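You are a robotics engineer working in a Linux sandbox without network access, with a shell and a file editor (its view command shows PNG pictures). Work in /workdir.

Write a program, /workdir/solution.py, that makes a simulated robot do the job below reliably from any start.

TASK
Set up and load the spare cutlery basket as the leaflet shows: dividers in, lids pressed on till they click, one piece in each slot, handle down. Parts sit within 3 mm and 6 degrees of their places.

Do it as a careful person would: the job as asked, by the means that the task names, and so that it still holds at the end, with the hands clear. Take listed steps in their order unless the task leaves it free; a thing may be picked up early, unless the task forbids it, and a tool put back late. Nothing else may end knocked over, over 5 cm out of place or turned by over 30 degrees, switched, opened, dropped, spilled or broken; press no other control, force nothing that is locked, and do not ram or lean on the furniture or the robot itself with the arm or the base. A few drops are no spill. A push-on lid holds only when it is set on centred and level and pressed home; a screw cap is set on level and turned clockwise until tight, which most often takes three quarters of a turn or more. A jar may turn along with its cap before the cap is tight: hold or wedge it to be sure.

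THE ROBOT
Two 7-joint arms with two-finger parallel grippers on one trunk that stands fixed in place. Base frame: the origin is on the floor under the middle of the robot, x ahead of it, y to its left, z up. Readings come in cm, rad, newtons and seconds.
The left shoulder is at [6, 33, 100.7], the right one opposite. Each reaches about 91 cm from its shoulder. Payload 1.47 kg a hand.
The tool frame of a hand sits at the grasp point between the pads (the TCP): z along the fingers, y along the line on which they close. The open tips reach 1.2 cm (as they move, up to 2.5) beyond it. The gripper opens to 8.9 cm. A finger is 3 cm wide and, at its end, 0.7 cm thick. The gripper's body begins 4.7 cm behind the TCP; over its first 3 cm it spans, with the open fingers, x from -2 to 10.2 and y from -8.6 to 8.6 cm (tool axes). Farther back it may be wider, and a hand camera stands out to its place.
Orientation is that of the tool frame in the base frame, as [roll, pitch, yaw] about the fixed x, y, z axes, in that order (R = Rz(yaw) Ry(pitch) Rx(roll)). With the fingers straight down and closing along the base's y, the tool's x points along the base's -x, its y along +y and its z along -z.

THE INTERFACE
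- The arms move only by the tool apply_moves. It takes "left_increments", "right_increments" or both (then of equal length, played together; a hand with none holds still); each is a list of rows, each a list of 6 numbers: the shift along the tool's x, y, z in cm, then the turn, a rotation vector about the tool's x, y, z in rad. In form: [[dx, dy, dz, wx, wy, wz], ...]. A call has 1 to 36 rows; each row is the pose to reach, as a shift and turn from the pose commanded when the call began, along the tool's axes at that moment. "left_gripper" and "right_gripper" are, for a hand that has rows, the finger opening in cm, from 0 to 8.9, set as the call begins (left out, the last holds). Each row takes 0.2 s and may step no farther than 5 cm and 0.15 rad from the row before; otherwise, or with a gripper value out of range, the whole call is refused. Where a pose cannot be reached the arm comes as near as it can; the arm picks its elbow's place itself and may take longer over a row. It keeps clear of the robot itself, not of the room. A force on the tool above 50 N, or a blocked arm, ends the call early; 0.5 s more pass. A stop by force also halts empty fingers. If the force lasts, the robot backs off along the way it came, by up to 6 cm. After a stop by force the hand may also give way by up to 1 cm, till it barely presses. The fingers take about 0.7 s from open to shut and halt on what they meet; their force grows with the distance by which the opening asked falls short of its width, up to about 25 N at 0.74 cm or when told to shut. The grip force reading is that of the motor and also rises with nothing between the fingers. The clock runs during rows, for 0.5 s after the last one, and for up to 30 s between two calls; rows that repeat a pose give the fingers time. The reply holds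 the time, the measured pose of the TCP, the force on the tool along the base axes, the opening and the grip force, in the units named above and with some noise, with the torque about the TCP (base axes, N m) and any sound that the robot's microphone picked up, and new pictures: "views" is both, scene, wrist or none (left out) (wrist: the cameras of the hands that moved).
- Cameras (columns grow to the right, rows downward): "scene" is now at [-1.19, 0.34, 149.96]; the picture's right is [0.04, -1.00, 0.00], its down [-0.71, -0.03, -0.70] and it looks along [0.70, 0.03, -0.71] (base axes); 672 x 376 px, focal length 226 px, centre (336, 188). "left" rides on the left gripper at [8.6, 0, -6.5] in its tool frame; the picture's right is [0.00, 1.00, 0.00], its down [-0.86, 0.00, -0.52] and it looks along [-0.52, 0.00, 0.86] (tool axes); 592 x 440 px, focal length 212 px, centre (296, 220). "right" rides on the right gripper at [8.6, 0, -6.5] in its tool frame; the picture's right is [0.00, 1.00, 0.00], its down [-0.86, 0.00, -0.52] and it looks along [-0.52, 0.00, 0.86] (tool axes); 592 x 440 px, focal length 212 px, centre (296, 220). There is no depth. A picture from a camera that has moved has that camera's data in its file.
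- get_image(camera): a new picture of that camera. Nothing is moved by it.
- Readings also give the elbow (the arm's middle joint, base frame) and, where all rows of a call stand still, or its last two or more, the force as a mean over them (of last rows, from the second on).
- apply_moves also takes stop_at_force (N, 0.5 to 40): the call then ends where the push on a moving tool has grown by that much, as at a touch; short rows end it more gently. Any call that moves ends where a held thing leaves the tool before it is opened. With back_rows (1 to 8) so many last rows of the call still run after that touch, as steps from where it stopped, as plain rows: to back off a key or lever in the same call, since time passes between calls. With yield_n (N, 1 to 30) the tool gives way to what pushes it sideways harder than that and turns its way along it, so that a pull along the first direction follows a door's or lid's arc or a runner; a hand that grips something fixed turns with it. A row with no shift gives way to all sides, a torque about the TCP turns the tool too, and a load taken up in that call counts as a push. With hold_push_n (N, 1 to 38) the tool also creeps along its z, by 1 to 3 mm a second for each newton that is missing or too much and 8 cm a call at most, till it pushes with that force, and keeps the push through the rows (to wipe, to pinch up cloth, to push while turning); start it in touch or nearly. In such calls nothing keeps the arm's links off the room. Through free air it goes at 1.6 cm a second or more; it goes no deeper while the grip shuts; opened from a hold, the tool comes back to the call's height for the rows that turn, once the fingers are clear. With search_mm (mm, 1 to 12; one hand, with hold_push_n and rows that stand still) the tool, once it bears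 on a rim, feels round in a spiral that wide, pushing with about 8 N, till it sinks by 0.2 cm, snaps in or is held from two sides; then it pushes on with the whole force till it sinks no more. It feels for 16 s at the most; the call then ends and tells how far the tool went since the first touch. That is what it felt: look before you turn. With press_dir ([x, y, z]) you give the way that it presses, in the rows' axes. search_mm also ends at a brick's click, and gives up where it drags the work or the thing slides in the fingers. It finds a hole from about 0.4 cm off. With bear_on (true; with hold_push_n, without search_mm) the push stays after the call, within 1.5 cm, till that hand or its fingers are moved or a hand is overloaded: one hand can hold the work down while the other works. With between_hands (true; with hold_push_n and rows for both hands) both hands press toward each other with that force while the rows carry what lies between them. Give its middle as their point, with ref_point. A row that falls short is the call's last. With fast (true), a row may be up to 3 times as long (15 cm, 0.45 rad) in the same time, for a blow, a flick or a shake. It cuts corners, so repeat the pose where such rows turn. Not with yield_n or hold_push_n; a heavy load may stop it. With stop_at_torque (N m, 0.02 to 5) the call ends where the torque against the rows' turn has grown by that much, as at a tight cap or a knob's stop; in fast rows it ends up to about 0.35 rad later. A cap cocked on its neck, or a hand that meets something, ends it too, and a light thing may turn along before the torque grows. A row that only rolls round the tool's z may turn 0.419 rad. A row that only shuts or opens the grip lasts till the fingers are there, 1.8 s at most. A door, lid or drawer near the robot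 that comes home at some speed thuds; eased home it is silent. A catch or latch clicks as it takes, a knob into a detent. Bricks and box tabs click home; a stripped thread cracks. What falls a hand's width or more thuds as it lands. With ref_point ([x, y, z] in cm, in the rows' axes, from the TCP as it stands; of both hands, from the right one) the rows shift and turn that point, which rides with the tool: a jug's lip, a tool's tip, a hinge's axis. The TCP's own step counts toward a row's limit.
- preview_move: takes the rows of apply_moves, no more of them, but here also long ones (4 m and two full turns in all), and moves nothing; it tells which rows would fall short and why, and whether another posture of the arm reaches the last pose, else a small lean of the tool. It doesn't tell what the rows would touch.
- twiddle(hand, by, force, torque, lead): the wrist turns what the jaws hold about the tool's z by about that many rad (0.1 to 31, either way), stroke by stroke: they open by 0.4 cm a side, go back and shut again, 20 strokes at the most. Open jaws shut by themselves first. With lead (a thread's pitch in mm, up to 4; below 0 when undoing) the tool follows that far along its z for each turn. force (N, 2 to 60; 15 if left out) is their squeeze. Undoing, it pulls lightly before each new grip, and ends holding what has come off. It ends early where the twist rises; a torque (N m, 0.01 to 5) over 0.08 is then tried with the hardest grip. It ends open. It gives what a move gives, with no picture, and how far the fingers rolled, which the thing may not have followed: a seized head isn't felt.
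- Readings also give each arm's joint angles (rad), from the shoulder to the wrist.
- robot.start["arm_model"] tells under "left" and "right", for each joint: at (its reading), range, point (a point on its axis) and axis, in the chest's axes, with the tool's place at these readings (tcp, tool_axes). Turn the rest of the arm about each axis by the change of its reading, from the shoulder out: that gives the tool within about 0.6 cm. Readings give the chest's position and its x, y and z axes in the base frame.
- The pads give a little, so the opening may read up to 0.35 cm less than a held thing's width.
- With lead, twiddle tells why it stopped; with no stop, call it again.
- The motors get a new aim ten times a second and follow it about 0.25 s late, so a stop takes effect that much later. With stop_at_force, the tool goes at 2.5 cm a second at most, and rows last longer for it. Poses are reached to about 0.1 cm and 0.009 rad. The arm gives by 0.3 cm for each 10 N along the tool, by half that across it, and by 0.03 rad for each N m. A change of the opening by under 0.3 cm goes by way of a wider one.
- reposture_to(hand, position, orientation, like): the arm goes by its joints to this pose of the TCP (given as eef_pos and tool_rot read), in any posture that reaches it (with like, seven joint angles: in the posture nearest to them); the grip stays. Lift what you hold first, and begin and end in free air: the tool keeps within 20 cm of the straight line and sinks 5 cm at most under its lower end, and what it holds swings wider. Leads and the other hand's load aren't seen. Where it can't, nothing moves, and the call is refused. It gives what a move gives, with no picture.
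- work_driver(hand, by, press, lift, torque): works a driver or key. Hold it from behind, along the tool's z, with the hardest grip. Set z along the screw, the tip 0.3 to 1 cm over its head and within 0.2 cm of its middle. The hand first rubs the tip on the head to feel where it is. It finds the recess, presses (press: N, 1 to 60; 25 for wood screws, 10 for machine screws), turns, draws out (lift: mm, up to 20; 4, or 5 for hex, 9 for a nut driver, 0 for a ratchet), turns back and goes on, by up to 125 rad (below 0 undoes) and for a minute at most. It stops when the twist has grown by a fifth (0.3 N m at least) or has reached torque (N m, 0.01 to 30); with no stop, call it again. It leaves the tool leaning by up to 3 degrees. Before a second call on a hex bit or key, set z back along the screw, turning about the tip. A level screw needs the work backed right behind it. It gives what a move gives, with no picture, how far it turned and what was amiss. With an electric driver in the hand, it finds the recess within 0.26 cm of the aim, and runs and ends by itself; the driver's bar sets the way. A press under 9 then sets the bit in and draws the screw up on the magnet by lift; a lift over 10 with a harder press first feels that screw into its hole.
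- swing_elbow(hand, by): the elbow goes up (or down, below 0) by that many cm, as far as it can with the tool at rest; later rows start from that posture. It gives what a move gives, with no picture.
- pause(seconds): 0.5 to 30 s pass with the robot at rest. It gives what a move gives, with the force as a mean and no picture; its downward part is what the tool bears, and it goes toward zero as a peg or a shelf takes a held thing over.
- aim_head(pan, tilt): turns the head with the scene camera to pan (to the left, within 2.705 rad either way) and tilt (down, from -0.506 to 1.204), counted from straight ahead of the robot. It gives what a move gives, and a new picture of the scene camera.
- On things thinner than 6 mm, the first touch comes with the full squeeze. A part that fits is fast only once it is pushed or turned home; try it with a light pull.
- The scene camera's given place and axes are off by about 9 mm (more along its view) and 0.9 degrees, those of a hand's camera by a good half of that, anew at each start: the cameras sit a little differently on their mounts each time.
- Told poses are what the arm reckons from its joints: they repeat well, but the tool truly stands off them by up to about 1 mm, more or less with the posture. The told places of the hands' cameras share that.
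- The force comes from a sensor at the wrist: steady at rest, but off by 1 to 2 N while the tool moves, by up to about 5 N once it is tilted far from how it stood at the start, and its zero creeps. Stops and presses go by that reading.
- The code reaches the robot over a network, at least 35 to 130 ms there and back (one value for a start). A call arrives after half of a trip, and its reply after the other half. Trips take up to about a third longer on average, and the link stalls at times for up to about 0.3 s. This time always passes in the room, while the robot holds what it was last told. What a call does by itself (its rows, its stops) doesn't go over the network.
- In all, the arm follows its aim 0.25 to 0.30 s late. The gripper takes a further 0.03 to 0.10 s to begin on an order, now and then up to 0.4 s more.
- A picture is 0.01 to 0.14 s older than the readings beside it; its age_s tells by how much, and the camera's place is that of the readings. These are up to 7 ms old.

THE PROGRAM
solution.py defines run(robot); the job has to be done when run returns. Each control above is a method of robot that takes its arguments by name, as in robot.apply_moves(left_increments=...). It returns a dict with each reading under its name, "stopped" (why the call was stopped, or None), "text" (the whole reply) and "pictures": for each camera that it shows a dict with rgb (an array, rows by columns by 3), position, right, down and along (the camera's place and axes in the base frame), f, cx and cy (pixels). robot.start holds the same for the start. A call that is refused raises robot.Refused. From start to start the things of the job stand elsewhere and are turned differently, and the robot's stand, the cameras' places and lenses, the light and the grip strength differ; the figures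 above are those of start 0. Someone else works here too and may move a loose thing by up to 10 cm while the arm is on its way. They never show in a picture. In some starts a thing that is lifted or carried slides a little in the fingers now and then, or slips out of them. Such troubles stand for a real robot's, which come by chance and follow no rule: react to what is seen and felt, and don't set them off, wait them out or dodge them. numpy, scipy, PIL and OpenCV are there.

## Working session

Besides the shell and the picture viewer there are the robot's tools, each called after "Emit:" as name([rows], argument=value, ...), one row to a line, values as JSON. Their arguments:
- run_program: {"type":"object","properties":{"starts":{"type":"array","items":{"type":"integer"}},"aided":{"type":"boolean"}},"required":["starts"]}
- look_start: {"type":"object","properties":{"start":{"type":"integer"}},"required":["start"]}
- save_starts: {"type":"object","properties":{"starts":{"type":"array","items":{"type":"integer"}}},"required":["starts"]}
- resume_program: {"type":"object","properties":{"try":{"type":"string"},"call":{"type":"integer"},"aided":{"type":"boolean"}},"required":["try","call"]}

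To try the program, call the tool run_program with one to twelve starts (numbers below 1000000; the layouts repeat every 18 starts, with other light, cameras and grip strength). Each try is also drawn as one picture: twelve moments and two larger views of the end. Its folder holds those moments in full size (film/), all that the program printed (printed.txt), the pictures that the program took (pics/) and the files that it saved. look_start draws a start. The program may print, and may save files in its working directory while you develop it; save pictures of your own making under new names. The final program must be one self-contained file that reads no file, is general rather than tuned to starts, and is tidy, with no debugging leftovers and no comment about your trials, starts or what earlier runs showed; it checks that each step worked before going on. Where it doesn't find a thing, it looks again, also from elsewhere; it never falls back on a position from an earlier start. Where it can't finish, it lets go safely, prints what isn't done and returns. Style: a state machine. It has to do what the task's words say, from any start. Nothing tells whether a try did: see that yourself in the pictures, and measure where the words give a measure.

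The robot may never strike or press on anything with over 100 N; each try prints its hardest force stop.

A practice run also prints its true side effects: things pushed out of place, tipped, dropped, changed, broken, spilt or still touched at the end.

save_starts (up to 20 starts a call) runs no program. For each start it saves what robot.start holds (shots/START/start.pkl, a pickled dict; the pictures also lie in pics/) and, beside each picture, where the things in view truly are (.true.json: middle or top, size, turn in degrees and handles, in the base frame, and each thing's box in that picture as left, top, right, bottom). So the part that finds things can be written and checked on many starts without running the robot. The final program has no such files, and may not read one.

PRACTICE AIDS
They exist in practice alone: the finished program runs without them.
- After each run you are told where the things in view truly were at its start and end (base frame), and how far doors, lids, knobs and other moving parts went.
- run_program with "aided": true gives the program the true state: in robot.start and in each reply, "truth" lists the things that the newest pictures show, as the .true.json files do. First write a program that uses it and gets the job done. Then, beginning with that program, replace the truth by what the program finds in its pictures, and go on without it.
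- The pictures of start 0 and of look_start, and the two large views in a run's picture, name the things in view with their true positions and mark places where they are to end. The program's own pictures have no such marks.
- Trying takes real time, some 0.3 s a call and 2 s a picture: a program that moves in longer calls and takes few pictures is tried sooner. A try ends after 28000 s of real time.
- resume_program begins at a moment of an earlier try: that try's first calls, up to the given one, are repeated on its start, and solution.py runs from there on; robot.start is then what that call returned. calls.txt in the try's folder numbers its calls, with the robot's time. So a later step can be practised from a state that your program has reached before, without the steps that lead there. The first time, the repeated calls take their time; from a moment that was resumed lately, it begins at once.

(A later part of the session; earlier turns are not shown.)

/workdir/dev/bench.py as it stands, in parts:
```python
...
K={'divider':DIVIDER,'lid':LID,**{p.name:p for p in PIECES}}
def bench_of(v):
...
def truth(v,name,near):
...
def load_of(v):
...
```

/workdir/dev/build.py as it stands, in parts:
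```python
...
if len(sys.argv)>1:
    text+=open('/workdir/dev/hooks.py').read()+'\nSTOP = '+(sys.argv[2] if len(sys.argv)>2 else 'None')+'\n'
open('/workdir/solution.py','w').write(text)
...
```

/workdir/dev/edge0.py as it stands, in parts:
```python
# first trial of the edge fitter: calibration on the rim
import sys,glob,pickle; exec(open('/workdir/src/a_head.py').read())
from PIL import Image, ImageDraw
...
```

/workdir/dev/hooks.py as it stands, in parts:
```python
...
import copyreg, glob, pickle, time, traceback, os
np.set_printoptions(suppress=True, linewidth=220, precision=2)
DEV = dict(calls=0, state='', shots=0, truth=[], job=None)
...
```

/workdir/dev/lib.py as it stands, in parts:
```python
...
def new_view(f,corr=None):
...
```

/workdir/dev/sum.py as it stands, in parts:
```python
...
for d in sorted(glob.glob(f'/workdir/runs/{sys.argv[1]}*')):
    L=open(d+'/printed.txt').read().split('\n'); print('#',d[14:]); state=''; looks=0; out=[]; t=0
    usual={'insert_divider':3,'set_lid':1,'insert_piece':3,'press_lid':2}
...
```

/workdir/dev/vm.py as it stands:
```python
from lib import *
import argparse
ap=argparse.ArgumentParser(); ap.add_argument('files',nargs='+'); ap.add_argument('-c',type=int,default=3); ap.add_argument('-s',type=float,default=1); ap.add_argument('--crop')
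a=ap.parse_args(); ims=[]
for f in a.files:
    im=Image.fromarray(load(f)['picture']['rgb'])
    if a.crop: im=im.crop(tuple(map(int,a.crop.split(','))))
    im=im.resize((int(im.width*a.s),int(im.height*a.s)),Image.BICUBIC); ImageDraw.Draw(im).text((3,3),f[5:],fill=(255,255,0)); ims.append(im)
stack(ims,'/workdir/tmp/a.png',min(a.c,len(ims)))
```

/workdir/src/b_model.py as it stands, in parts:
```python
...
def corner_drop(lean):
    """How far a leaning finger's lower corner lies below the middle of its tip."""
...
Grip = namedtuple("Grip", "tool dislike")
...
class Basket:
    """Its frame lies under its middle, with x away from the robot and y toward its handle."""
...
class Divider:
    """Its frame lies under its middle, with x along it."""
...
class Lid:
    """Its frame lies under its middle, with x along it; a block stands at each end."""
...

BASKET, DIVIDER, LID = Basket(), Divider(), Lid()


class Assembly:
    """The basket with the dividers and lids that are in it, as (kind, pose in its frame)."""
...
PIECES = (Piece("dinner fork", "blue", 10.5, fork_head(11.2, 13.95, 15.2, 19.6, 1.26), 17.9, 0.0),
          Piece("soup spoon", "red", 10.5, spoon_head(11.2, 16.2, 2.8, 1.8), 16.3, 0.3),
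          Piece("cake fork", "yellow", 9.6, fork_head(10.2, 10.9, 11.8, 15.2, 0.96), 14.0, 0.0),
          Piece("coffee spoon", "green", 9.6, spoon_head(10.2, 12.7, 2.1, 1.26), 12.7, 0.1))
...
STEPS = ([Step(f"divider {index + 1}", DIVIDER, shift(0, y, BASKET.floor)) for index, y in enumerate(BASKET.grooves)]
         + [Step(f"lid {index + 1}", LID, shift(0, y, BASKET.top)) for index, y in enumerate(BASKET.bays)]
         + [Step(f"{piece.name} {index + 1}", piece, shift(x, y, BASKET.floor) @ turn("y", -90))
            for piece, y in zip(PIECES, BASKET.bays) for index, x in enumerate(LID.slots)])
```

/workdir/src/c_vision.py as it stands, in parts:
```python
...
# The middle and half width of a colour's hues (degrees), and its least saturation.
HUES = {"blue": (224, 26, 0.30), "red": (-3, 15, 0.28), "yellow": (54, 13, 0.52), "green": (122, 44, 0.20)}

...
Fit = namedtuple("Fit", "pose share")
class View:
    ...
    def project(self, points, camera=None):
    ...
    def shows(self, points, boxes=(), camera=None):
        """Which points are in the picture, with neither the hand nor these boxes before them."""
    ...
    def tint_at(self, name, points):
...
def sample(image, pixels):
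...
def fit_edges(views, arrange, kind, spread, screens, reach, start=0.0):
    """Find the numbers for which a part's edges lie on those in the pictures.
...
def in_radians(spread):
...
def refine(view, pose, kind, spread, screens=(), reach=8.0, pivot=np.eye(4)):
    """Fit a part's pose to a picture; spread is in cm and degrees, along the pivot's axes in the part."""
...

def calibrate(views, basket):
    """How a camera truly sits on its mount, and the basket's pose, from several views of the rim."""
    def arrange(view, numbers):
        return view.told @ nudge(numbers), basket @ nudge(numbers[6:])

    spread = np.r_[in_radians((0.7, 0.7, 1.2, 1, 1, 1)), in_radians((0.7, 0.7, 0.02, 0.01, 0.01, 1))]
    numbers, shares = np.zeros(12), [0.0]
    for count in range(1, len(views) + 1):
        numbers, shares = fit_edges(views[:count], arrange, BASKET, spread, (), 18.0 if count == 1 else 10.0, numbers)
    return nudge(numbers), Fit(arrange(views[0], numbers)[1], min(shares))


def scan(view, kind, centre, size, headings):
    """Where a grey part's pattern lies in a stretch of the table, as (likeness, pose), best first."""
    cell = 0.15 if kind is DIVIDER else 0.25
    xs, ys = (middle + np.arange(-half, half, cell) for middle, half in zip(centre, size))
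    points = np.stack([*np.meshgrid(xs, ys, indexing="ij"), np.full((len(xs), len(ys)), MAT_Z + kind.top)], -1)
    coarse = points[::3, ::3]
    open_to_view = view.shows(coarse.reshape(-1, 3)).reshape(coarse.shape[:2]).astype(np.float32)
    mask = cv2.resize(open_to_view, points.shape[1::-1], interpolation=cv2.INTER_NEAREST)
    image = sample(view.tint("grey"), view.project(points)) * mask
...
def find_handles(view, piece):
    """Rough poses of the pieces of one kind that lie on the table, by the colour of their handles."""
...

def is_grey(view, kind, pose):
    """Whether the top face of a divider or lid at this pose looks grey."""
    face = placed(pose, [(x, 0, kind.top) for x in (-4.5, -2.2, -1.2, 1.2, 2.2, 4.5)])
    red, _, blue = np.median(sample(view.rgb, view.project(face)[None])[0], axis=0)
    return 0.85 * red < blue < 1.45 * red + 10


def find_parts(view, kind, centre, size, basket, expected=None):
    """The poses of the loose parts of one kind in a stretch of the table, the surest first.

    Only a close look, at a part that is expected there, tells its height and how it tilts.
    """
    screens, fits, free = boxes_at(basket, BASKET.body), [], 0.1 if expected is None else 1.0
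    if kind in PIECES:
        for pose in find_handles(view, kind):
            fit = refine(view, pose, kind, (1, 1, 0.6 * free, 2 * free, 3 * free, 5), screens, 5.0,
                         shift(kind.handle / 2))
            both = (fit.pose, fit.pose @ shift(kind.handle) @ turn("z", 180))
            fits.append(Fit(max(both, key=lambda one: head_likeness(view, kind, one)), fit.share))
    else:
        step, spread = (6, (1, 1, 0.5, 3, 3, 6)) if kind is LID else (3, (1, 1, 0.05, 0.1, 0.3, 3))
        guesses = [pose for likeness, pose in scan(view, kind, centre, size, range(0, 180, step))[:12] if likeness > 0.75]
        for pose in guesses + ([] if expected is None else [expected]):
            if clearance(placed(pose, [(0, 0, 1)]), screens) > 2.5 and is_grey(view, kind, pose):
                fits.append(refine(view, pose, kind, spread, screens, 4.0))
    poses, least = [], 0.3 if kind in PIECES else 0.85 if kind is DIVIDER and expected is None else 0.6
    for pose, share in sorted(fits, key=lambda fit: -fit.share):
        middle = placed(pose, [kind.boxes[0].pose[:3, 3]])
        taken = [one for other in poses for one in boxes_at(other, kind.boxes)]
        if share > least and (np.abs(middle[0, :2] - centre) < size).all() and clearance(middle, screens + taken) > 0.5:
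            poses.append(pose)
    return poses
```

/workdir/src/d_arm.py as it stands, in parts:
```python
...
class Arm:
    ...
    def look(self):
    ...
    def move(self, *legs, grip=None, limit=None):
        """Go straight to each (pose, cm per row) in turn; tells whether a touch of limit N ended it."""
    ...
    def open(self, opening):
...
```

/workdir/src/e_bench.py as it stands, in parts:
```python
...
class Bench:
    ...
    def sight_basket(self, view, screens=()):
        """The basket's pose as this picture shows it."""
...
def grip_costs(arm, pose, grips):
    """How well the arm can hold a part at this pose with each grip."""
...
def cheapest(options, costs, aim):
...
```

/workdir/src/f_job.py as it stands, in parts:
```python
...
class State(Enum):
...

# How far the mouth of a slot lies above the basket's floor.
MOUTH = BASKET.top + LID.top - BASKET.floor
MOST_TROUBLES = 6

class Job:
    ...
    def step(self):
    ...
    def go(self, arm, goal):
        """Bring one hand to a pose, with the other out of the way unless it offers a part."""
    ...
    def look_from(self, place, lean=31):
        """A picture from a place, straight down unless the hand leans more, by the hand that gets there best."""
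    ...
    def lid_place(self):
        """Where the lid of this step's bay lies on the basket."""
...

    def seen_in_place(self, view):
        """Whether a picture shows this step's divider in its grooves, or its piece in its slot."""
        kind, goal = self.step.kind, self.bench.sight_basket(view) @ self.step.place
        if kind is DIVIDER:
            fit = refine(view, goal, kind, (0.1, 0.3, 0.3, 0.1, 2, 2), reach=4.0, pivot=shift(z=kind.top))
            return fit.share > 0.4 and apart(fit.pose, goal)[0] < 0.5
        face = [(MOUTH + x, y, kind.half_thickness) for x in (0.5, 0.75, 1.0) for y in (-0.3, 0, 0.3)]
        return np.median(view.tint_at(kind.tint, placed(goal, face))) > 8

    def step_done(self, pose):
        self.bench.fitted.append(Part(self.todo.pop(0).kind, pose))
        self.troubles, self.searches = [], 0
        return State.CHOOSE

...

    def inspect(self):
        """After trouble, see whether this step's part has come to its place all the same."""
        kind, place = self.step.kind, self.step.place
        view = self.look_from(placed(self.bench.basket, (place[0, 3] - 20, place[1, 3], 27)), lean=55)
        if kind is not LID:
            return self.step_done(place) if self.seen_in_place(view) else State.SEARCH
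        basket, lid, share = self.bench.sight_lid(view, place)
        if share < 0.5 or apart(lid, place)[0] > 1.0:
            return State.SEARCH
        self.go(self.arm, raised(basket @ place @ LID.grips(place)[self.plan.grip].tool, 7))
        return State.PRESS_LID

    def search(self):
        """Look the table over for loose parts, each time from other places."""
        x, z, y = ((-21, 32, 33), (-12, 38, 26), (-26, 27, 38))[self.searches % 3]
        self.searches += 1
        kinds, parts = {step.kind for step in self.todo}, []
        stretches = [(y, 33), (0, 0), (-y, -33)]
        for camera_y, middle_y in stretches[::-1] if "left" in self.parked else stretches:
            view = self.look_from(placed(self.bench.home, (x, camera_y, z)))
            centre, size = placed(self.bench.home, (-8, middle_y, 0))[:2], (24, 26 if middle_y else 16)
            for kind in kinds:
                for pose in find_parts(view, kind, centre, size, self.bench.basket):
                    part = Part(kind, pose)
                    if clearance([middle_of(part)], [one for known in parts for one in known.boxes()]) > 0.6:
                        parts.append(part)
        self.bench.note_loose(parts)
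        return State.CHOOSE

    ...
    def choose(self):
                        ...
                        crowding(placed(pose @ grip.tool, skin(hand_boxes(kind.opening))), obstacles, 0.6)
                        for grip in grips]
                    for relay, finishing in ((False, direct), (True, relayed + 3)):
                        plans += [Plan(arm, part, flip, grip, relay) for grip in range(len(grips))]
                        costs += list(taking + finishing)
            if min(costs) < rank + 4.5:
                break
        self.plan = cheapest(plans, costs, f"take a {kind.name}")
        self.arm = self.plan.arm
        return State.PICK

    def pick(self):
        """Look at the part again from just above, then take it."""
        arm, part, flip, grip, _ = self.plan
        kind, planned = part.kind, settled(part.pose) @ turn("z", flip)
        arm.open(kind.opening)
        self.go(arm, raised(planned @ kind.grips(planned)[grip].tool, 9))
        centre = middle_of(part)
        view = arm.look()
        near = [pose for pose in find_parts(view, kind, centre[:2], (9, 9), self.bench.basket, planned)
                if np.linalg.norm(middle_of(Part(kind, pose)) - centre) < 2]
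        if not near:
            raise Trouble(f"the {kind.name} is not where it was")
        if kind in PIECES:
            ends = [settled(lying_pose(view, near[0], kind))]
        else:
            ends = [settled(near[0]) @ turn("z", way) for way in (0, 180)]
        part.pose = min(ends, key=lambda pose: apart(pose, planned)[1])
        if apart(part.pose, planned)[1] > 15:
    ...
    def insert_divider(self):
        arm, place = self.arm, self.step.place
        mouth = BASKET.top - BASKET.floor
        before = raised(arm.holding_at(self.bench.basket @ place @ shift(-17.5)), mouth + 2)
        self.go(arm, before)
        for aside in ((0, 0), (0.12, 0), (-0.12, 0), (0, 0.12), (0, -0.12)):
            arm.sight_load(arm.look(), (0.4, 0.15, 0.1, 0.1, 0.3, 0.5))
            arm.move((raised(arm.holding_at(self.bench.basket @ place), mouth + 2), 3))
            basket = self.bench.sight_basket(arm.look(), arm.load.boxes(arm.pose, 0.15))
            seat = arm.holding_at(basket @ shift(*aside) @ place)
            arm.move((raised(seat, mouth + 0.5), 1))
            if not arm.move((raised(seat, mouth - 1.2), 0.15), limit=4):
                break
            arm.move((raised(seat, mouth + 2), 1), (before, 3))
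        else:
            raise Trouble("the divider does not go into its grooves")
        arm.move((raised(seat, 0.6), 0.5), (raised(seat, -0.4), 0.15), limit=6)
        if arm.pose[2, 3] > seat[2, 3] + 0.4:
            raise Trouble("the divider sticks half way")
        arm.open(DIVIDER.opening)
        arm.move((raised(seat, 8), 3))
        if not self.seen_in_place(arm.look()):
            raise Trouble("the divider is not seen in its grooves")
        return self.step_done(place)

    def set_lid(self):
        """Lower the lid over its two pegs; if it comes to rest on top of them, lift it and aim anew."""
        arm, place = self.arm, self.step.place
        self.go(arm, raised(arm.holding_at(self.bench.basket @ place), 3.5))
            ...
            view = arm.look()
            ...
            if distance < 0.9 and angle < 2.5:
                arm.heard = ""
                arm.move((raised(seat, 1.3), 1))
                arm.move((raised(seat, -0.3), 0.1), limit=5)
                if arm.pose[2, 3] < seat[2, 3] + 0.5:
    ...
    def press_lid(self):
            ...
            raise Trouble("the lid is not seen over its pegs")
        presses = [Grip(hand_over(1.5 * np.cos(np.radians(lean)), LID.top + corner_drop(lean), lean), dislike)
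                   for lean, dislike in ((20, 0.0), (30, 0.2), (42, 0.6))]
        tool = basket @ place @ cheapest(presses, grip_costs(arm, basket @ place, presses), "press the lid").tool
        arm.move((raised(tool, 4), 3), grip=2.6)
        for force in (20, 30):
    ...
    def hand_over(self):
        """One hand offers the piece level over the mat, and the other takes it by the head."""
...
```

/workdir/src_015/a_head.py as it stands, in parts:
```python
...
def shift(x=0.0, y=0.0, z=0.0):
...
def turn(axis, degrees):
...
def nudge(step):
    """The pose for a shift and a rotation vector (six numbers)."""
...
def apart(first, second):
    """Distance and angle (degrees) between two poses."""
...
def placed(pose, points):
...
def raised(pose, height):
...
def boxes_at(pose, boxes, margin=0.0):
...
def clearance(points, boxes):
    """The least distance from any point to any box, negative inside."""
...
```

View /workdir/tmp/a.png

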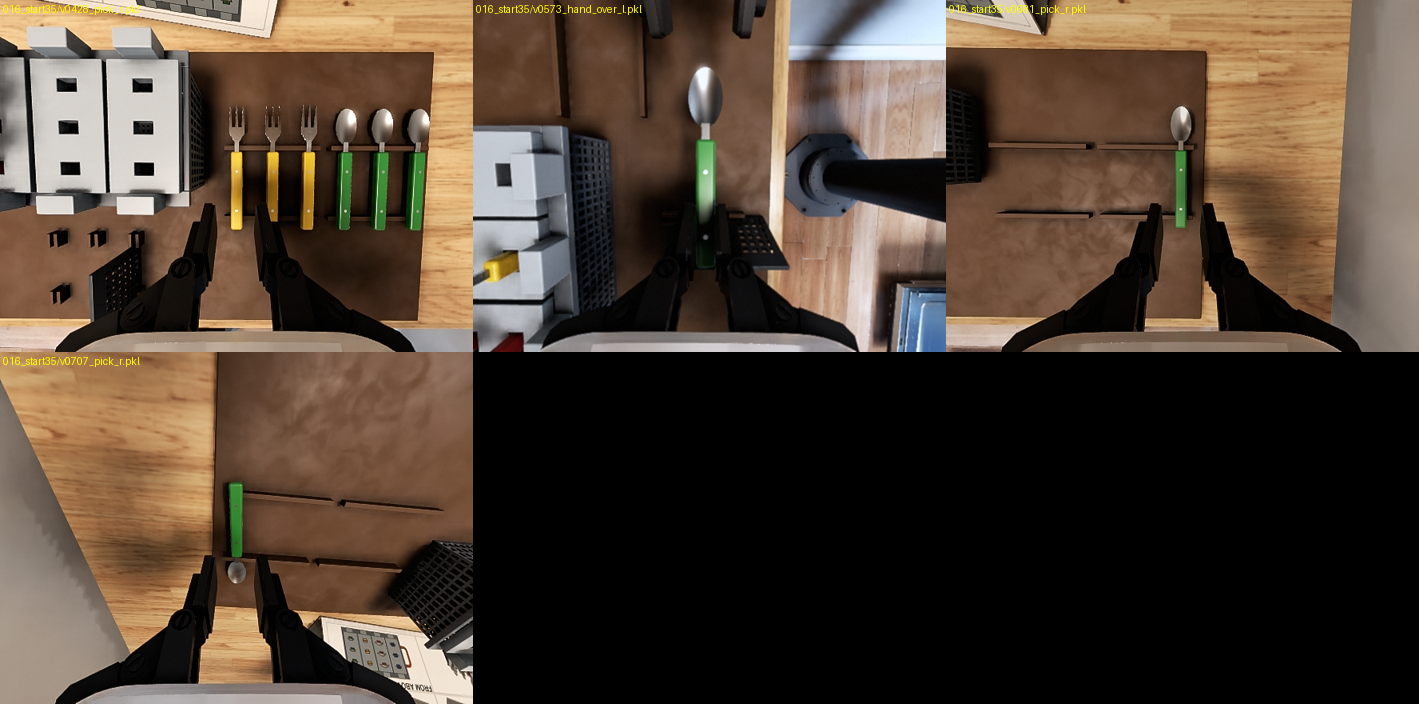

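```bash
cd /workdir; export OMP_NUM_THREADS=1; f=runs/016_start35/printed.txt; awk '/look v0707/,/look v0730/' $f | grep -v " app \| rep " | grep -v "T coffee spoon \[\(82\|79\)" | cut -c1-140 | head -24; python3 dev/vm.py runs/016_start35/v0707* runs/016_start35/v07[12]*over* runs/016_start35/v0736* -c 4 -s 2 --crop 200,60,400,320; cat > tmp/hue.py <<'EOF'
import sys; sys.path.insert(0,'/workdir/dev')
from bench import *
R={}
for f in sorted(glob.glob('/workdir/runs/01[5-9]*/v*_pick_*')+glob.glob('/workdir/runs/01[5-9]*/v*_search_*')):
    v=new_view(f)
    for t in v.d['truth']:
        k=K.get(t['name'])
        if k in PIECES and t['tilt']==90 and t['yaw']==-90:
            p=np.array([(t['centre'][0]-k.length/2+x-.1,t['centre'][1],76.65) for x in (1,3.5,5,6,8.5)]); ok=v.shows(p)
            if ok.sum()<4: continue
            r,g,b=np.median(sample(v.rgb,v.project(p[ok])[None])[0],0)
            R.setdefault(k.tint,[]).append((np.degrees(np.arctan2(3**.5*(g-b),2*r-g-b)),np.ptp([r,g,b])/(max(r,g,b)+10)))
for k,x in R.items(): print(k,len(x),np.percentile(np.array(x),(0,2,10,50,90,98,100),axis=0).T.round(2).tolist())
EOF
python3 tmp/hue.py
```

```text
  look v0707_pick_r.pkl
     T coffee spoon [75.6, -35.8, 76.2] -84.0 90 [75.7, 76.7]
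     fit coffee spoon share 0.86 moved [0.27 0.   0.05] [-0.06 -0.44  0.35] at [ 70.41 -36.35  76.27] [  -0.06   -0.44 -173.86]
     match moved [ 0.3  0.  -0.2] [ 0. -0.  0.]
     fit coffee spoon share 0.89 moved [-0.12  0.   -0.03] [ 0.    0.   -0.08] at [ 75.77 -35.77  76.06] [0.   0.   6.06]
== hand_over coffee spoon 3 (call 711, cpu 172, real 1770)
  look v0717_hand_over_r.pkl
     T coffee spoon [62.8, -9.3, 81.8] 0.0 90 [81.3, 82.4]
     HELD coffee spoon truth - model [-0.06 -0.19  0.02] truth 0.0 90 model [ 0.32  0.   89.87]
  look v0718_hand_over_l.pkl
     T coffee spoon [62.8, -9.3, 81.8] 0.0 90 [81.3, 82.4]
     HELD coffee spoon truth - model [-0.06 -0.19  0.02] truth 0.0 90 model [ 0.32  0.   89.87]
     match moved [-0.15  0.    0.2 ] [0. 0. 0.]
     fit coffee spoon share 1.00 moved [-0.07 -0.03 -0.07] [-0.04  0.1   0.02] at [62.89 -9.33 81.91] [ 0.28  0.1  89.89]
     fit Head share 0.89 moved [0.13 0.14 0.03] [ 0.   -0.25 -0.01] at [ 62.74 -16.6   81.94] [ 0.29 -0.15 89.88]
== insert_piece coffee spoon 3 (call 723, cpu 174, real 1794)
  look v0728_insert_piece_l.pkl
     T coffee spoon [67.3, -7.4, 94.2] -88.0 17 [86.8, 101.7]
     HELD coffee spoon truth - model [ 0.21 -0.03 -0.13] truth -88.0 17 model [ 144.62  -72.99 -144.01]
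     match moved [-0.15 -0.    0.  ] [ 0. -1. -0.]
     fit coffee spoon share 0.88 moved [-0.   -0.05 -0.01] [0.   0.01 0.37] at [67.22 -7.42 94.19] [ 147.36  -72.37 -146.88]
     twist -0.6
     fit Assembly share 0.69 moved [-0.29 -0.12  0.03] [ 0.05 -0.04  0.06] at [79.18  2.76 74.83] [ 0.05 -0.04 -0.34]
  look v0730_insert_piece_l.pkl
blue 193 [[-149.2, -148.3, -145.23, -141.48, -135.91, -134.86, -132.49], [0.28, 0.35, 0.49, 0.67, 0.75, 0.77, 0.78]]
red 387 [[-0.2, 0.96, 2.04, 3.02, 4.67, 7.25, 11.55], [0.48, 0.55, 0.64, 0.75, 0.8, 0.82, 0.86]]
yellow 282 [[38.86, 40.73, 46.65, 51.88, 55.36, 58.25, 60.13], [0.47, 0.62, 0.68, 0.74, 0.78, 0.8, 0.82]]
green 265 [[104.22, 111.86, 116.44, 121.53, 124.8, 128.18, 129.1], [0.14, 0.42, 0.48, 0.57, 0.61, 0.63, 0.65]]
```

View /workdir/tmp/a.png

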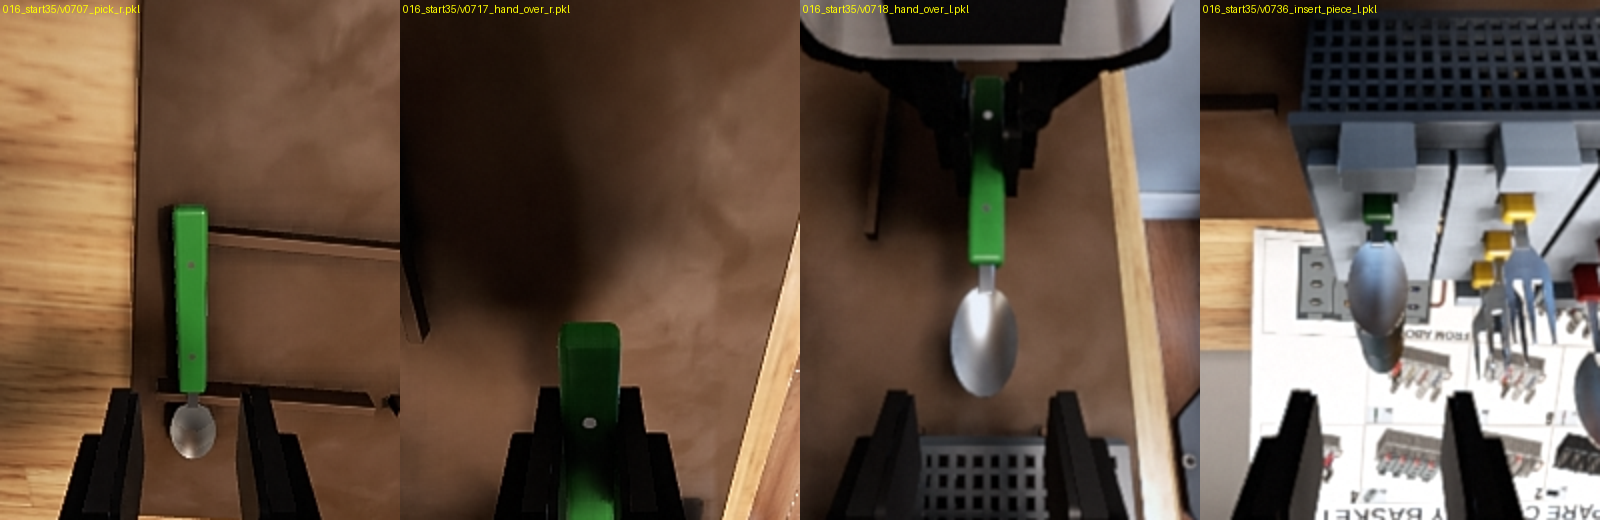

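```bash
cd /workdir; export OMP_NUM_THREADS=1; cat > dev/ed.py <<'EOF'
def sub(path, old, new, count=1):
    s=open(path).read()
    assert s.count(old)>=1, (path, old)
    assert count!=1 or s.count(old)==1, (path, old, s.count(old))
    open(path,'w').write(s.replace(old,new))
def between(path, start, end, new):
    s=open(path).read()
    i=s.index(start); j=s.index(end,i) if end else len(s)
    open(path,'w').write(s[:i]+new+s[j:])
A,B,C,D,E,F,H=['/workdir/'+x for x in ('src/a_head.py','src/b_model.py','src/c_vision.py','src/d_arm.py','src/e_bench.py','src/f_job.py','dev/hooks.py')]
EOF
python3 - <<'EOF'
import sys; sys.path.insert(0,'dev')
from ed import *
between(C,'def calibrate(','def scan(','''def calibrate(views, basket):
    """How a camera truly sits on its mount, and the basket's pose, from several views of the rim.

    In each posture the hand may also stand a little off its readings.
    """
    def arrange(view, numbers):
        astray = shift(*numbers[12:].reshape(-1, 3)[views.index(view)])
        return astray @ view.told @ nudge(numbers), basket @ nudge(numbers[6:])

    spread = np.r_[in_radians((0.7, 0.7, 1.2, 1, 1, 1)), in_radians((0.7, 0.7, 0.02, 0.01, 0.01, 1)),
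                   np.full(3 * len(views), 0.07)]
    numbers, shares = np.zeros(len(spread)), [0.0]
    for count in range(1, len(views) + 1):
        numbers, shares = fit_edges(views[:count], arrange, BASKET, spread, (), 18.0 if count == 1 else 10.0, numbers)
    return nudge(numbers), Fit(arrange(views[0], numbers)[1], min(shares))


''')
sub(C,'"yellow": (54, 13, 0.52)','"yellow": (52, 16, 0.55)')
between(C,'def is_grey(','def find_parts(','''def has_colour(view, kind, pose):
    """Whether the top face of a part at this pose has the part's colour."""
    if kind in PIECES:
        face = placed(pose, [(x, 0, kind.half_thickness) for x in (1, 3.5, 5, 6, 8.5)])
        return np.median(view.tint_at(kind.tint, face)) > 8
    face = placed(pose, [(x, 0, kind.top) for x in (-4.5, -2.2, -1.2, 1.2, 2.2, 4.5)])
    red, _, blue = np.median(sample(view.rgb, view.project(face)[None])[0], axis=0)
    return 0.85 * red < blue < 1.45 * red + 10


def colourfulness(view, points):
    """Near 0 where the picture is grey, near 1 where it has a pure colour."""
    rgb = sample(view.rgb, view.project(points)[None])[0]
    return np.median(np.ptp(rgb, axis=1) / (rgb.max(1) + 15))


''')
sub(C,'''    screens, fits, free = boxes_at(basket, BASKET.body), [], 0.1 if expected is None else 1.0
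    if kind in PIECES:
        for pose in find_handles(view, kind):''','''    screens, fits = boxes_at(basket, BASKET.body), []
    hints, free = ([], 0.1) if expected is None else ([expected], 1.0)
    if kind in PIECES:
        for pose in find_handles(view, kind) + hints:''')
sub(C,'''        for pose in guesses + ([] if expected is None else [expected]):
            if clearance(placed(pose, [(0, 0, 1)]), screens) > 2.5 and is_grey(view, kind, pose):''','''        for pose in guesses + hints:
            if clearance(placed(pose, [(0, 0, 1)]), screens) > 2.5:''')
sub(C,'''        if share > least and (np.abs(middle[0, :2] - centre) < size).all() and clearance(middle, screens + taken) > 0.5:
''','''        inside = (np.abs(middle[0, :2] - centre) < size).all()
        if share > least and inside and has_colour(view, kind, pose) and clearance(middle, screens + taken) > 0.5:
''')
EOF
cat > tmp/c3.py <<'EOF'
import sys; sys.path.insert(0,'/workdir/dev')
from bench import *
from multiprocessing import Pool
def one(d):
    out=[]
    for s in 'lr':
        fs=sorted(glob.glob(d+f'/v*calibrate_{s}*'))[:4]
        V=[new_view(f,np.eye(4)) for f in fs]; c,fit=calibrate(V,V[0].d['basket']); E=[]
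        for f in sorted(glob.glob(d+f'/v*_pick_{s}*')):
            v=new_view(f); k=K[v.d['label'][:-2]]
            if k is not LID: continue
            t=truth(v,'lid',v.tool[:3,3])
            if t is None or np.linalg.norm(np.array(t['centre'])[:2]-v.tool[:2,3])>12: continue
            p=shift(*t['centre'])@turn('z',t['yaw']+90)@shift(z=-1.1)
            E.append([placed(refine(w,p,LID,(1,1,.5,3,3,6),(),8).pose,(0,0,1.1))-t['centre'] for w in (v,new_view(f,c))])
        out.append(f'{d[-2:]}{s} {fit.share:.2f} '+(str(np.round(np.mean(E,0),2).tolist()) if E else ''))
    return ' | '.join(out)
with Pool(2) as P: print('\n'.join(P.map(one,sorted(glob.glob('/workdir/runs/01[56]*')))))
EOF
python3 tmp/c3.py; cat > tmp/pres.py <<'EOF'
import sys; sys.path.insert(0,'/workdir/dev')
from bench import *
P,N=[],[]
for f in sorted(glob.glob('/workdir/runs/016*/v*insert_piece*')+glob.glob('/workdir/runs/016*/v*inspect*')):
    v=new_view(f)
    if load_of(v) is not None: continue
    b=bench_of(v); i=[s.label for s in STEPS].index(v.d['label'])
    if i<7: continue
    B=b.basket
    face=[(MOUTH + x, y, .45) for x in (0.5, 0.75, 1.0) for y in (-0.3, 0, 0.3)]
    (N if 'inspect' in f and 'start35' in f else P).append(colourfulness(v,placed(B@STEPS[i].place,face)))
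    if (i-7)%3<2: N.append(colourfulness(v,placed(B@STEPS[i+1].place,face)))
print(len(P),np.sort(P)[:8],len(N),np.sort(N)[-8:])
EOF
python3 tmp/pres.py
```

```text
20l 0.91 [[-0.15, -0.13, 0.08], [-0.12, -0.14, 0.07]] | 20r 0.80 
21l 0.84  | 21r 0.89 [[0.04, -0.08, 0.1], [0.04, -0.05, 0.12]]
22l 0.92 [[0.06, -0.21, 0.24], [0.06, -0.22, 0.22]] | 22r 0.86 
24l 0.94  | 24r 0.90 [[-0.09, -0.06, 0.15], [-0.11, -0.03, 0.17]]
25l 0.92 [[-0.27, 0.12, -0.01], [-0.23, 0.09, 0.02]] | 25r 0.79 
26l 0.89  | 26r 0.88 [[0.04, 0.01, 0.08], [0.03, 0.02, 0.07]]
27l 0.96 [[0.05, 0.0, 0.01], [0.08, -0.02, 0.02]] | 27r 0.87 
28l 0.90  | 28r 0.91 [[-0.0, 0.08, 0.14], [-0.03, 0.08, 0.11]]
29l 0.92 [[0.07, 0.09, 0.02], [0.08, 0.1, 0.03]] | 29r 0.91 
30l 0.87 [[-0.06, -0.0, 0.08], [-0.08, 0.02, 0.08]] | 30r 0.83 
31l 0.94  | 31r 0.85 
35l 0.96 [[-0.16, -0.0, 0.12], [-0.13, 0.02, 0.14]] | 35r 0.93 
73 [0.436 0.464 0.47  0.49  0.492 0.501 0.517 0.52 ] 52 [0.186 0.188 0.199 0.202 0.228 0.25  0.353 0.357]
```

```bash
cd /workdir; export OMP_NUM_THREADS=1; python3 - <<'EOF'
import sys; sys.path.insert(0,'dev')
from ed import *
sub('tmp/pres.py',"P,N=[],[]","P,N=[],[]\n_c=colourfulness\ndef colourfulness(v,p): return (round(float(_c(v,p)),2),round(float(np.median(v.tint_at(K[v.d['label'][:-2]].tint,p))),1),f[24:32])")
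sub('tmp/pres.py',"print(len(P),np.sort(P)[:8],len(N),np.sort(N)[-8:])","print(sorted(P)[:4],sorted(P,key=lambda x:x[1])[:4],sorted(N)[-4:],sorted(N,key=lambda x:x[1])[-4:],sep='\\n')")
EOF
python3 tmp/pres.py; grep -h -B12 -A3 "== choose\|== hand_over" /dev/null; for s in "28 dinner fork 3" "30 cake fork 1" "30 cake fork 2"; do set -- $s; awk "/== insert_piece $2 $3 $4/,/== choose/" runs/016_start$1/printed.txt | grep "HELD\|twist\|match" | cut -c1-90 | tr -s ' ' | paste - - - ; done
```

```text
[(0.44, 14.2, '8/v0603_'), (0.46, 14.3, '5/v0736_'), (0.47, 16.3, '7/v0565_'), (0.49, 17.2, '9/v0542_')]
[(0.68, 5.0, '8/v0491_'), (0.74, 8.7, '8/v0422_'), (0.57, 8.9, '8/v0390_'), (0.56, 9.1, '8/v0358_')]
[(0.23, 5.1, '0/v0205_'), (0.25, 5.0, '0/v0236_'), (0.35, 8.3, '5/v0204_'), (0.36, 6.1, '5/v0235_')]
[(0.25, 5.0, '0/v0236_'), (0.23, 5.1, '0/v0205_'), (0.36, 6.1, '5/v0235_'), (0.35, 8.3, '5/v0204_')]
 HELD dinner fork truth - model [ 0.18 0.02 -0.03] truth -88.0 16 model [ 146. -73	 match moved [0. 0. 0.] [0. 0. 0.]	 twist -3.7
 HELD dinner fork truth - model [ 0.15 -0.05 -0.03] truth -86.0 16 model [ 144.83 -72	 match moved [0.15 0. 0. ] [-0. 1. 0.]	 twist 0.0
 HELD dinner fork truth - model [ 0.01 -0.09 0.19] truth -86.0 17 model [ 144.18 -72	 match moved [ 0.15 0. -0. ] [0. 0. 0.]	 twist 1.1
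 HELD cake fork truth - model [-0.12 0.02 -0.05] truth -88.0 16 model [ 144.7 -72.8	 match moved [-0.15 -0. 0. ] [-0. 1. -0.]	 twist 0.2
 HELD cake fork truth - model [-0.1 -0.02 0.03] truth -88.0 16 model [ 145.66 -72.7	 match moved [0. 0. 0.] [0. 0. 0.]	 twist -0.2
 HELD cake fork truth - model [-0.49 -0.06 0.25] truth -88.0 15 model [ 145.86 -73.0	 match moved [0.15 0. 0. ] [-0. 2. -0.]	 twist 0.5
 HELD cake fork truth - model [-0.14 -0.02 0.01] truth -88.0 18 model [ 145.74 -72.5	 match moved [0. 0. 0.] [0. 0. 0.]	 twist 2.4
 HELD cake fork truth - model [-0.15 -0.02 0.01] truth -89.0 17 model [ 145.46 -72.9	 match moved [-0.15 0. 0. ] [0. 0. 0.]	 twist -0.8
 HELD cake fork truth - model [-0.29 -0.09 0.19] truth -89.0 16 model [ 144.08 -72.9	 match moved [ 0.15 -0. -0. ] [0. 1. 0.]	 twist -1.1
```

```bash
cd /workdir; export OMP_NUM_THREADS=1; python3 - <<'EOF'
import sys; sys.path.insert(0,'dev')
from ed import *
between(C,'def colourfulness(','def find_parts(','''def colour_gap(view, points, others):
    """How much two patches differ in colour, whatever their brightness."""
    first, second = (np.median(sample(view.rgb, view.project(patch)[None])[0], axis=0) for patch in (points, others))
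    return np.ptp(first / (first.max() + 10) - second / (second.max() + 10))


''')
EOF
cat > tmp/pres.py <<'EOF'
import sys; sys.path.insert(0,'/workdir/dev')
from bench import *
P,N=[],[]
for f in sorted(glob.glob('/workdir/runs/016*/v*insert_piece*')+glob.glob('/workdir/runs/016*/v*inspect*')):
    v=new_view(f)
    if load_of(v) is not None: continue
    b=bench_of(v); i=[s.label for s in STEPS].index(v.d['label'])
    if i<7: continue
    B=b.basket
    face=[(MOUTH + x, y, .45) for x in (0.5, 0.75, 1.0) for y in (-0.3, 0, 0.3)]
    lid=[(MOUTH,y,z) for y in (-2,2) for z in (-0.5,0,.5)]
    g=lambda j: (round(float(colour_gap(v,placed(B@STEPS[j].place,face),placed(B@STEPS[j].place,lid))),2),f[23:31])
    (N if 'inspect' in f and 'start35' in f else P).append(g(i))
    if (i-7)%3<2: N.append(g(i+1))
print(sorted(P)[:5],sorted(N)[-5:],sep='\n')
EOF
python3 tmp/pres.py;  for s in "28 dinner fork 3" "30 cake fork 1" "30 cake fork 2"; do set -- $s; awk "/== insert_piece $2 $3 $4/,/== choose/" runs/016_start$1/printed.txt | grep " app " | sed 's/ q \[[^]]*\]//' | cut -c1-95 | tail -10 | head -7 | tr -s ' '; echo; done
```

```text
[(0.47, '35/v0736'), (0.49, '27/v0565'), (0.49, '28/v0603'), (0.57, '29/v0542'), (0.58, '28/v0358')]
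[(0.25, '28/v0227'), (0.36, '25/v0235'), (0.48, '30/v0205'), (0.48, '30/v0236'), (0.5, '25/v0204')]
 282 t518 r app 6 [56.35, -5.74, 103.3] F [0.7, -0.7, -2.3] w 2.44
 284 t521 r app 22 [56.55, -5.69, 101.56] F [1.0, -0.6, -1.2] w 2.44 stopped in row 13 (right 
 285 t526 r app 16 [60.15, -3.06, 102.44] F [0.5, -0.1, -0.1] w 2.44 stopped in row 14 (right 
 286 t528 r app 5 [60.09, -3.17, 104.35] F [0.7, -0.5, -2.0] w 2.44
 287 t529 r app 5 [56.2, -5.86, 103.39] F [0.9, -0.6, -2.2] w 2.44
 289 t533 r app 22 [56.17, -5.77, 101.45] F [0.3, -0.5, -1.5] w 2.44 stopped in row 16 (right 
 290 t538 r app 13 [60.42, -2.84, 100.89] F [0.7, -1.5, -1.3] w 2.44

 388 t777 l app 9 [63.65, -7.46, 99.75] F [0.2, 0.2, -0.5] w 1.88
 390 t780 l app 21 [63.74, -7.6, 97.92] F [0.4, 0.1, 0.5] w 1.88 stopped in row 14 (left hand)
 391 t785 l app 14 [66.64, -5.51, 98.4] F [0.5, 0.5, 0.9] w 1.88 stopped in row 13 (left hand)
 392 t786 l app 5 [66.57, -5.56, 100.38] F [0.2, 0.2, -0.4] w 1.88
 393 t788 l app 4 [63.54, -7.58, 99.84] F [0.4, 0.0, -0.3] w 1.88
 395 t792 l app 22 [63.62, -7.6, 97.56] F [0.6, 0.2, 0.7] w 1.88 stopped in row 18 (left hand)
 396 t797 l app 13 [66.92, -5.25, 96.79] F [-0.7, 0.1, 0.0] w 1.88

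 424 t849 l app 7 [60.47, -7.4, 99.56] F [0.1, 0.3, -0.5] w 1.88
 426 t852 l app 21 [60.5, -7.57, 97.79] F [0.3, 0.2, 0.5] w 1.88 stopped in row 15 (left hand)
 427 t857 l app 14 [63.49, -5.43, 98.28] F [0.9, 0.2, 0.9] w 1.88 stopped in row 13 (left hand
 428 t858 l app 5 [63.34, -5.46, 100.23] F [0.4, 0.3, -1.0] w 1.88
 429 t860 l app 4 [60.32, -7.59, 99.69] F [0.3, 0.2, -0.7] w 1.88
 431 t864 l app 22 [60.47, -7.64, 97.49] F [0.6, 0.3, 0.3] w 1.88 stopped in row 17 (left hand
 432 t868 l app 12 [63.76, -5.23, 96.65] F [-0.9, -0.2, -0.6] w 1.88
```

```bash
cd /workdir; export OMP_NUM_THREADS=1; python3 - <<'EOF'
import sys; sys.path.insert(0,'dev')
from ed import *
between(C,'def colour_gap(','def find_parts(','''def stands_out(view, piece, pose):
    """Whether a piece's handle shows above the grey lid: by its own colour, or in shadow by any pure one."""
    face = placed(pose, [(MOUTH + x, y, piece.half_thickness) for x in (0.5, 0.75, 1.0) for y in (-0.3, 0, 0.3)])
    rgb = sample(view.rgb, view.project(face)[None])[0]
    return np.median(np.ptp(rgb, axis=1) / (rgb.max(1) + 15) + view.tint_at(piece.tint, face) / 50) > 0.6


''')
sub(F,'''# How far the mouth of a slot lies above the basket's floor.
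MOUTH = BASKET.top + LID.top - BASKET.floor
''','')
sub(B,'''BASKET, DIVIDER, LID = Basket(), Divider(), Lid()
''','''BASKET, DIVIDER, LID = Basket(), Divider(), Lid()
# How far the mouth of a slot lies above the basket's floor.
MOUTH = BASKET.top + LID.top - BASKET.floor
''')
between(F,'    def seen_in_place(','    def step_done','''    def pressing(self, arm, pose):
        """The tool's pose with its finger tips on top of this step's divider or lid, near the middle."""
        top = self.step.kind.top
        presses = [Grip(hand_over(1.5 * np.cos(np.radians(lean)), top + corner_drop(lean), lean), dislike)
                   for lean, dislike in ((20, 0.0), (30, 0.2), (42, 0.6))]
        return pose @ cheapest(presses, grip_costs(arm, pose, presses), "press there").tool

''')
between(F,'    def inspect(','    def search(','''    def inspect(self):
        """After trouble, look or feel whether this step's part has come to its place all the same."""
        arm, kind, place = self.arm, self.step.kind, self.step.place
        if kind in PIECES:
            view = self.look_from(placed(self.bench.basket, (place[0, 3] - 20, place[1, 3], 27)), lean=55)
            there = stands_out(view, kind, self.bench.sight_basket(view) @ place)
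            return self.step_done(place) if there else State.SEARCH
        if not self.set_down:
            return State.SEARCH
        tool = self.pressing(arm, self.bench.basket @ place)
        arm.open(0.0)
        self.go(arm, raised(tool, 8))
        arm.move((raised(tool, 1), 0.5), (raised(tool, -1), 0.2), limit=5)
        height = arm.pose[2, 3] - tool[2, 3]
        arm.move((raised(tool, max(height, 0) + 7) @ shift(-5), 3))
        if kind is LID:
            return State.PRESS_LID if -0.5 < height < 1.0 else State.SEARCH
        return self.step_done(place) if abs(height) < 0.45 else State.SEARCH

''')
sub(F,'''        if not self.set_down:
            return State.SEARCH
''','')
sub(F,'''        arm.move((raised(seat, 8), 3))
        if not self.seen_in_place(arm.look()):
''','''        arm.move((raised(seat, 8), 3))
        view = arm.look()
        goal = self.bench.sight_basket(view) @ place
        fit = refine(view, goal, DIVIDER, (0.1, 0.3, 0.3, 0.1, 2, 2), reach=4.0, pivot=shift(z=DIVIDER.top))
        if fit.share < 0.4 or apart(fit.pose, goal)[0] > 0.5:
''')
sub(F,'''        if not self.seen_in_place(arm.look()):
''','''        view = arm.look()
        if not stands_out(view, kind, self.bench.sight_basket(view) @ self.lid_place() @ slot):
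''')
between(F,'        presses = [Grip(hand_over(1.5 * np.cos(np.radians(lean)), LID.top','        arm.move((raised(tool, 4), 3), grip=2.6)','''        tool = self.pressing(arm, basket @ place)
''')
sub(F,'''        self.arm = self.plan.arm
''','''        self.arm, self.plan.arm.heard = self.plan.arm, ""
''')
sub(F,'''                arm.heard = ""
''','')
sub(H,"np.set_printoptions(","""_LOG = open('log.txt', 'w', buffering=1)
import builtins
def print(*a, **k):
    builtins.print(*a, file=_LOG, **k)
    if a and not str(a[0]).startswith((' ', '==', 'real')): builtins.print(DEV['calls'], DEV['state'], *[str(x)[:110] for x in a], **k)
np.set_printoptions(""")
sub('dev/sum.py',"L=open(d+'/printed.txt')","L=open(max(glob.glob(d+'/printed.txt')+glob.glob(d+'/**/log.txt',recursive=True),key=lambda f:len(open(f).read())))")
EOF
grep -n "arm.open(0.0)" src/f_job.py; sed -n '/def open/,/def close/p' src/d_arm.py; python3 dev/build.py dev; timeout 500 python3 dev/fake.py 48 -0.5 3
```

```text
79:            arm.open(0.0)
120:            arm.open(0.0)
141:        arm.open(0.0)
    def opening(self):
        return float(self.reading("gripper_width"))

    @property
    def aim(self):
        """The pose last commanded, from which rows count: the tool stands a little off it."""
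        return shift(*-self.scatter) @ self.pose

    def boxes(self):
        """The hand and what it holds, in the tool frame."""
        return hand_boxes(self.opening) + (self.load.boxes() if self.load else [])

    def holding_at(self, pose):
        """The tool's pose that brings the load to this pose."""
        return pose @ inverse(self.load.pose)

    def pads(self):
        """The place between the pads, in the load's frame: there it slides and tilts most easily."""
        return shift(*placed(inverse(self.load.pose), (0, 0, 1.5)))

    def sight_load(self, view, spread, screens=(), reach=10.0, shape=None):
        """Measure how the load, or that shape of it, sits in the fingers."""
        kind = self.load.kind
        fit = refine(view, self.pose @ self.load.pose, shape or kind, spread, screens, reach, self.pads())
        if fit.share < 0.35:
            raise Trouble(f"the {kind.name} does not sit in the fingers as it should")
        self.load.pose = inverse(self.pose) @ fit.pose

    def match_load(self, views, spans, screens=(), head=True):
        """Find how far a piece has slid and tilted in the fingers."""
        pose = match_piece(views, self.pose @ self.load.pose, self.load.kind, self.pads(), spans, screens, head)
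        self.load.pose = inverse(self.pose) @ pose

    def sight_hanging(self, view):
        """Measure how a piece hangs from its head.  A small twist is hard to tell, so little of it is believed."""
        self.match_load([view], (1.2, 0, 14), head=False)
        self.sight_load(view, (0.03, 0.1, 0.05, 0.01, 1, 2), reach=6.0)
        twist = twist_of(view, self.pose @ self.load.pose, self.load.kind)
        self.load.pose = self.load.pose @ turn("x", np.clip(twist ** 3 / (twist ** 2 + 9), -12, 12))

    def feel_load(self, lower, view):
        """The load's origin hangs that much lower than it seemed, on the same line of sight."""
        pose = self.pose @ self.load.pose
        sight = (pose - self.pose @ inverse(view.tool) @ view.camera)[:3, 3]
        self.load.pose = inverse(self.pose) @ shift(*sight * -lower / sight[2]) @ pose

    def look(self):
        picture = self.link.call("get_image", camera=self.side)["pictures"][self.side]
        return View(picture, self.pose, self.opening, self.correction)

    def order(self, control, goal, **arguments):
        """Give an order that moves the arm to a goal; tells whether a touch ended it."""
        moving = apart(self.pose, goal)[0] > 0.3
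        reply = self.link.call(control, **arguments)
        miss = self.pose[:3, 3] - goal[:3, 3]
        self.scatter = 0.65 * miss * (np.linalg.norm(miss) < 0.2)
        self.heard += reply["text"]
        lost = "left the tool" in reply["text"]
        if self.load and (self.opening < 0.15 or lost and f"({self.side} hand)" in reply["text"]):
            self.load = None
            raise Trouble("the part slipped out of the fingers")
        if "out of reach" in reply["text"]:
            raise Refusal(f"the {self.side} arm fell short")
        if moving and (lost or reply["stopped"] and "stop_at_force" not in arguments):
            raise Trouble(f"the {self.side} arm was stopped: {reply['stopped']}")
        return bool(reply["stopped"])

    def move(self, *legs, grip=None, limit=None):
        """Go straight to each (pose, cm per row) in turn; tells whether a touch of limit N ended it."""
        waypoints = [self.aim]
        for goal, pace in legs:
            start, step = waypoints[-1], step_between(waypoints[-1], goal)
            count = int(np.ceil(max(np.linalg.norm(step[:3]) / pace, np.linalg.norm(step[3:]) / 0.1) - 1e-3))
            waypoints += [start @ nudge(step * (index + 1) / count) for index in range(count)]
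        waypoints = waypoints[1:] + waypoints[-1:]
        options = {"stop_at_force": limit} if limit else {}
        if grip is not None:
            options[f"{self.side}_gripper"] = grip
        for first in range(0, len(waypoints), 36):
            rows = waypoints[first:first + 36]
            options[f"{self.side}_increments"] = [step_between(self.aim, pose).tolist() for pose in rows]
            if self.order("apply_moves", rows[-1], **options):
                return True
        return False

    def open(self, opening):
        self.load = None
        if abs(self.opening - opening) > 0.3:
            self.move(grip=opening)

    def close(self, load, width):
1705 linesTraceback (most recent call last):
  File "/workdir/dev/fake.py", line 69, in <module>
    if len(sys.argv)>3: simulate(float(sys.argv[1]),float(sys.argv[2]),int(sys.argv[3]),len(sys.argv)>4)
                        ~~~~~~~~^^^^^^^^^^^^^^^^^^^^^^^^^^^^^^^^^^^^^^^^^^^^^^^^^^^^^^^^^^^^^^^^^^^^^^^^
  File "/workdir/dev/fake.py", line 60, in simulate
    was=state; state=getattr(job,state.name.lower())()
                     ~~~~~~~~~~~~~~~~~~~~~~~~~~~~~~~^^
  File "/workdir/src/f_job.py", line 436, in insert_piece
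    if not stands_out(view, kind, self.bench.sight_basket(view) @ self.lid_place() @ slot):
           ~~~~~~~~~~^^^^^^^^^^^^^^^^^^^^^^^^^^^^^^^^^^^^^^^^^^^^^^^^^^^^^^^^^^^^^^^^^^^^^
  File "/workdir/src/c_vision.py", line 312, in stands_out
    rgb = sample(view.rgb, view.project(face)[None])[0]
                 ^^^^^^^^
AttributeError: 'FakeView' object has no attribute 'rgb'
```

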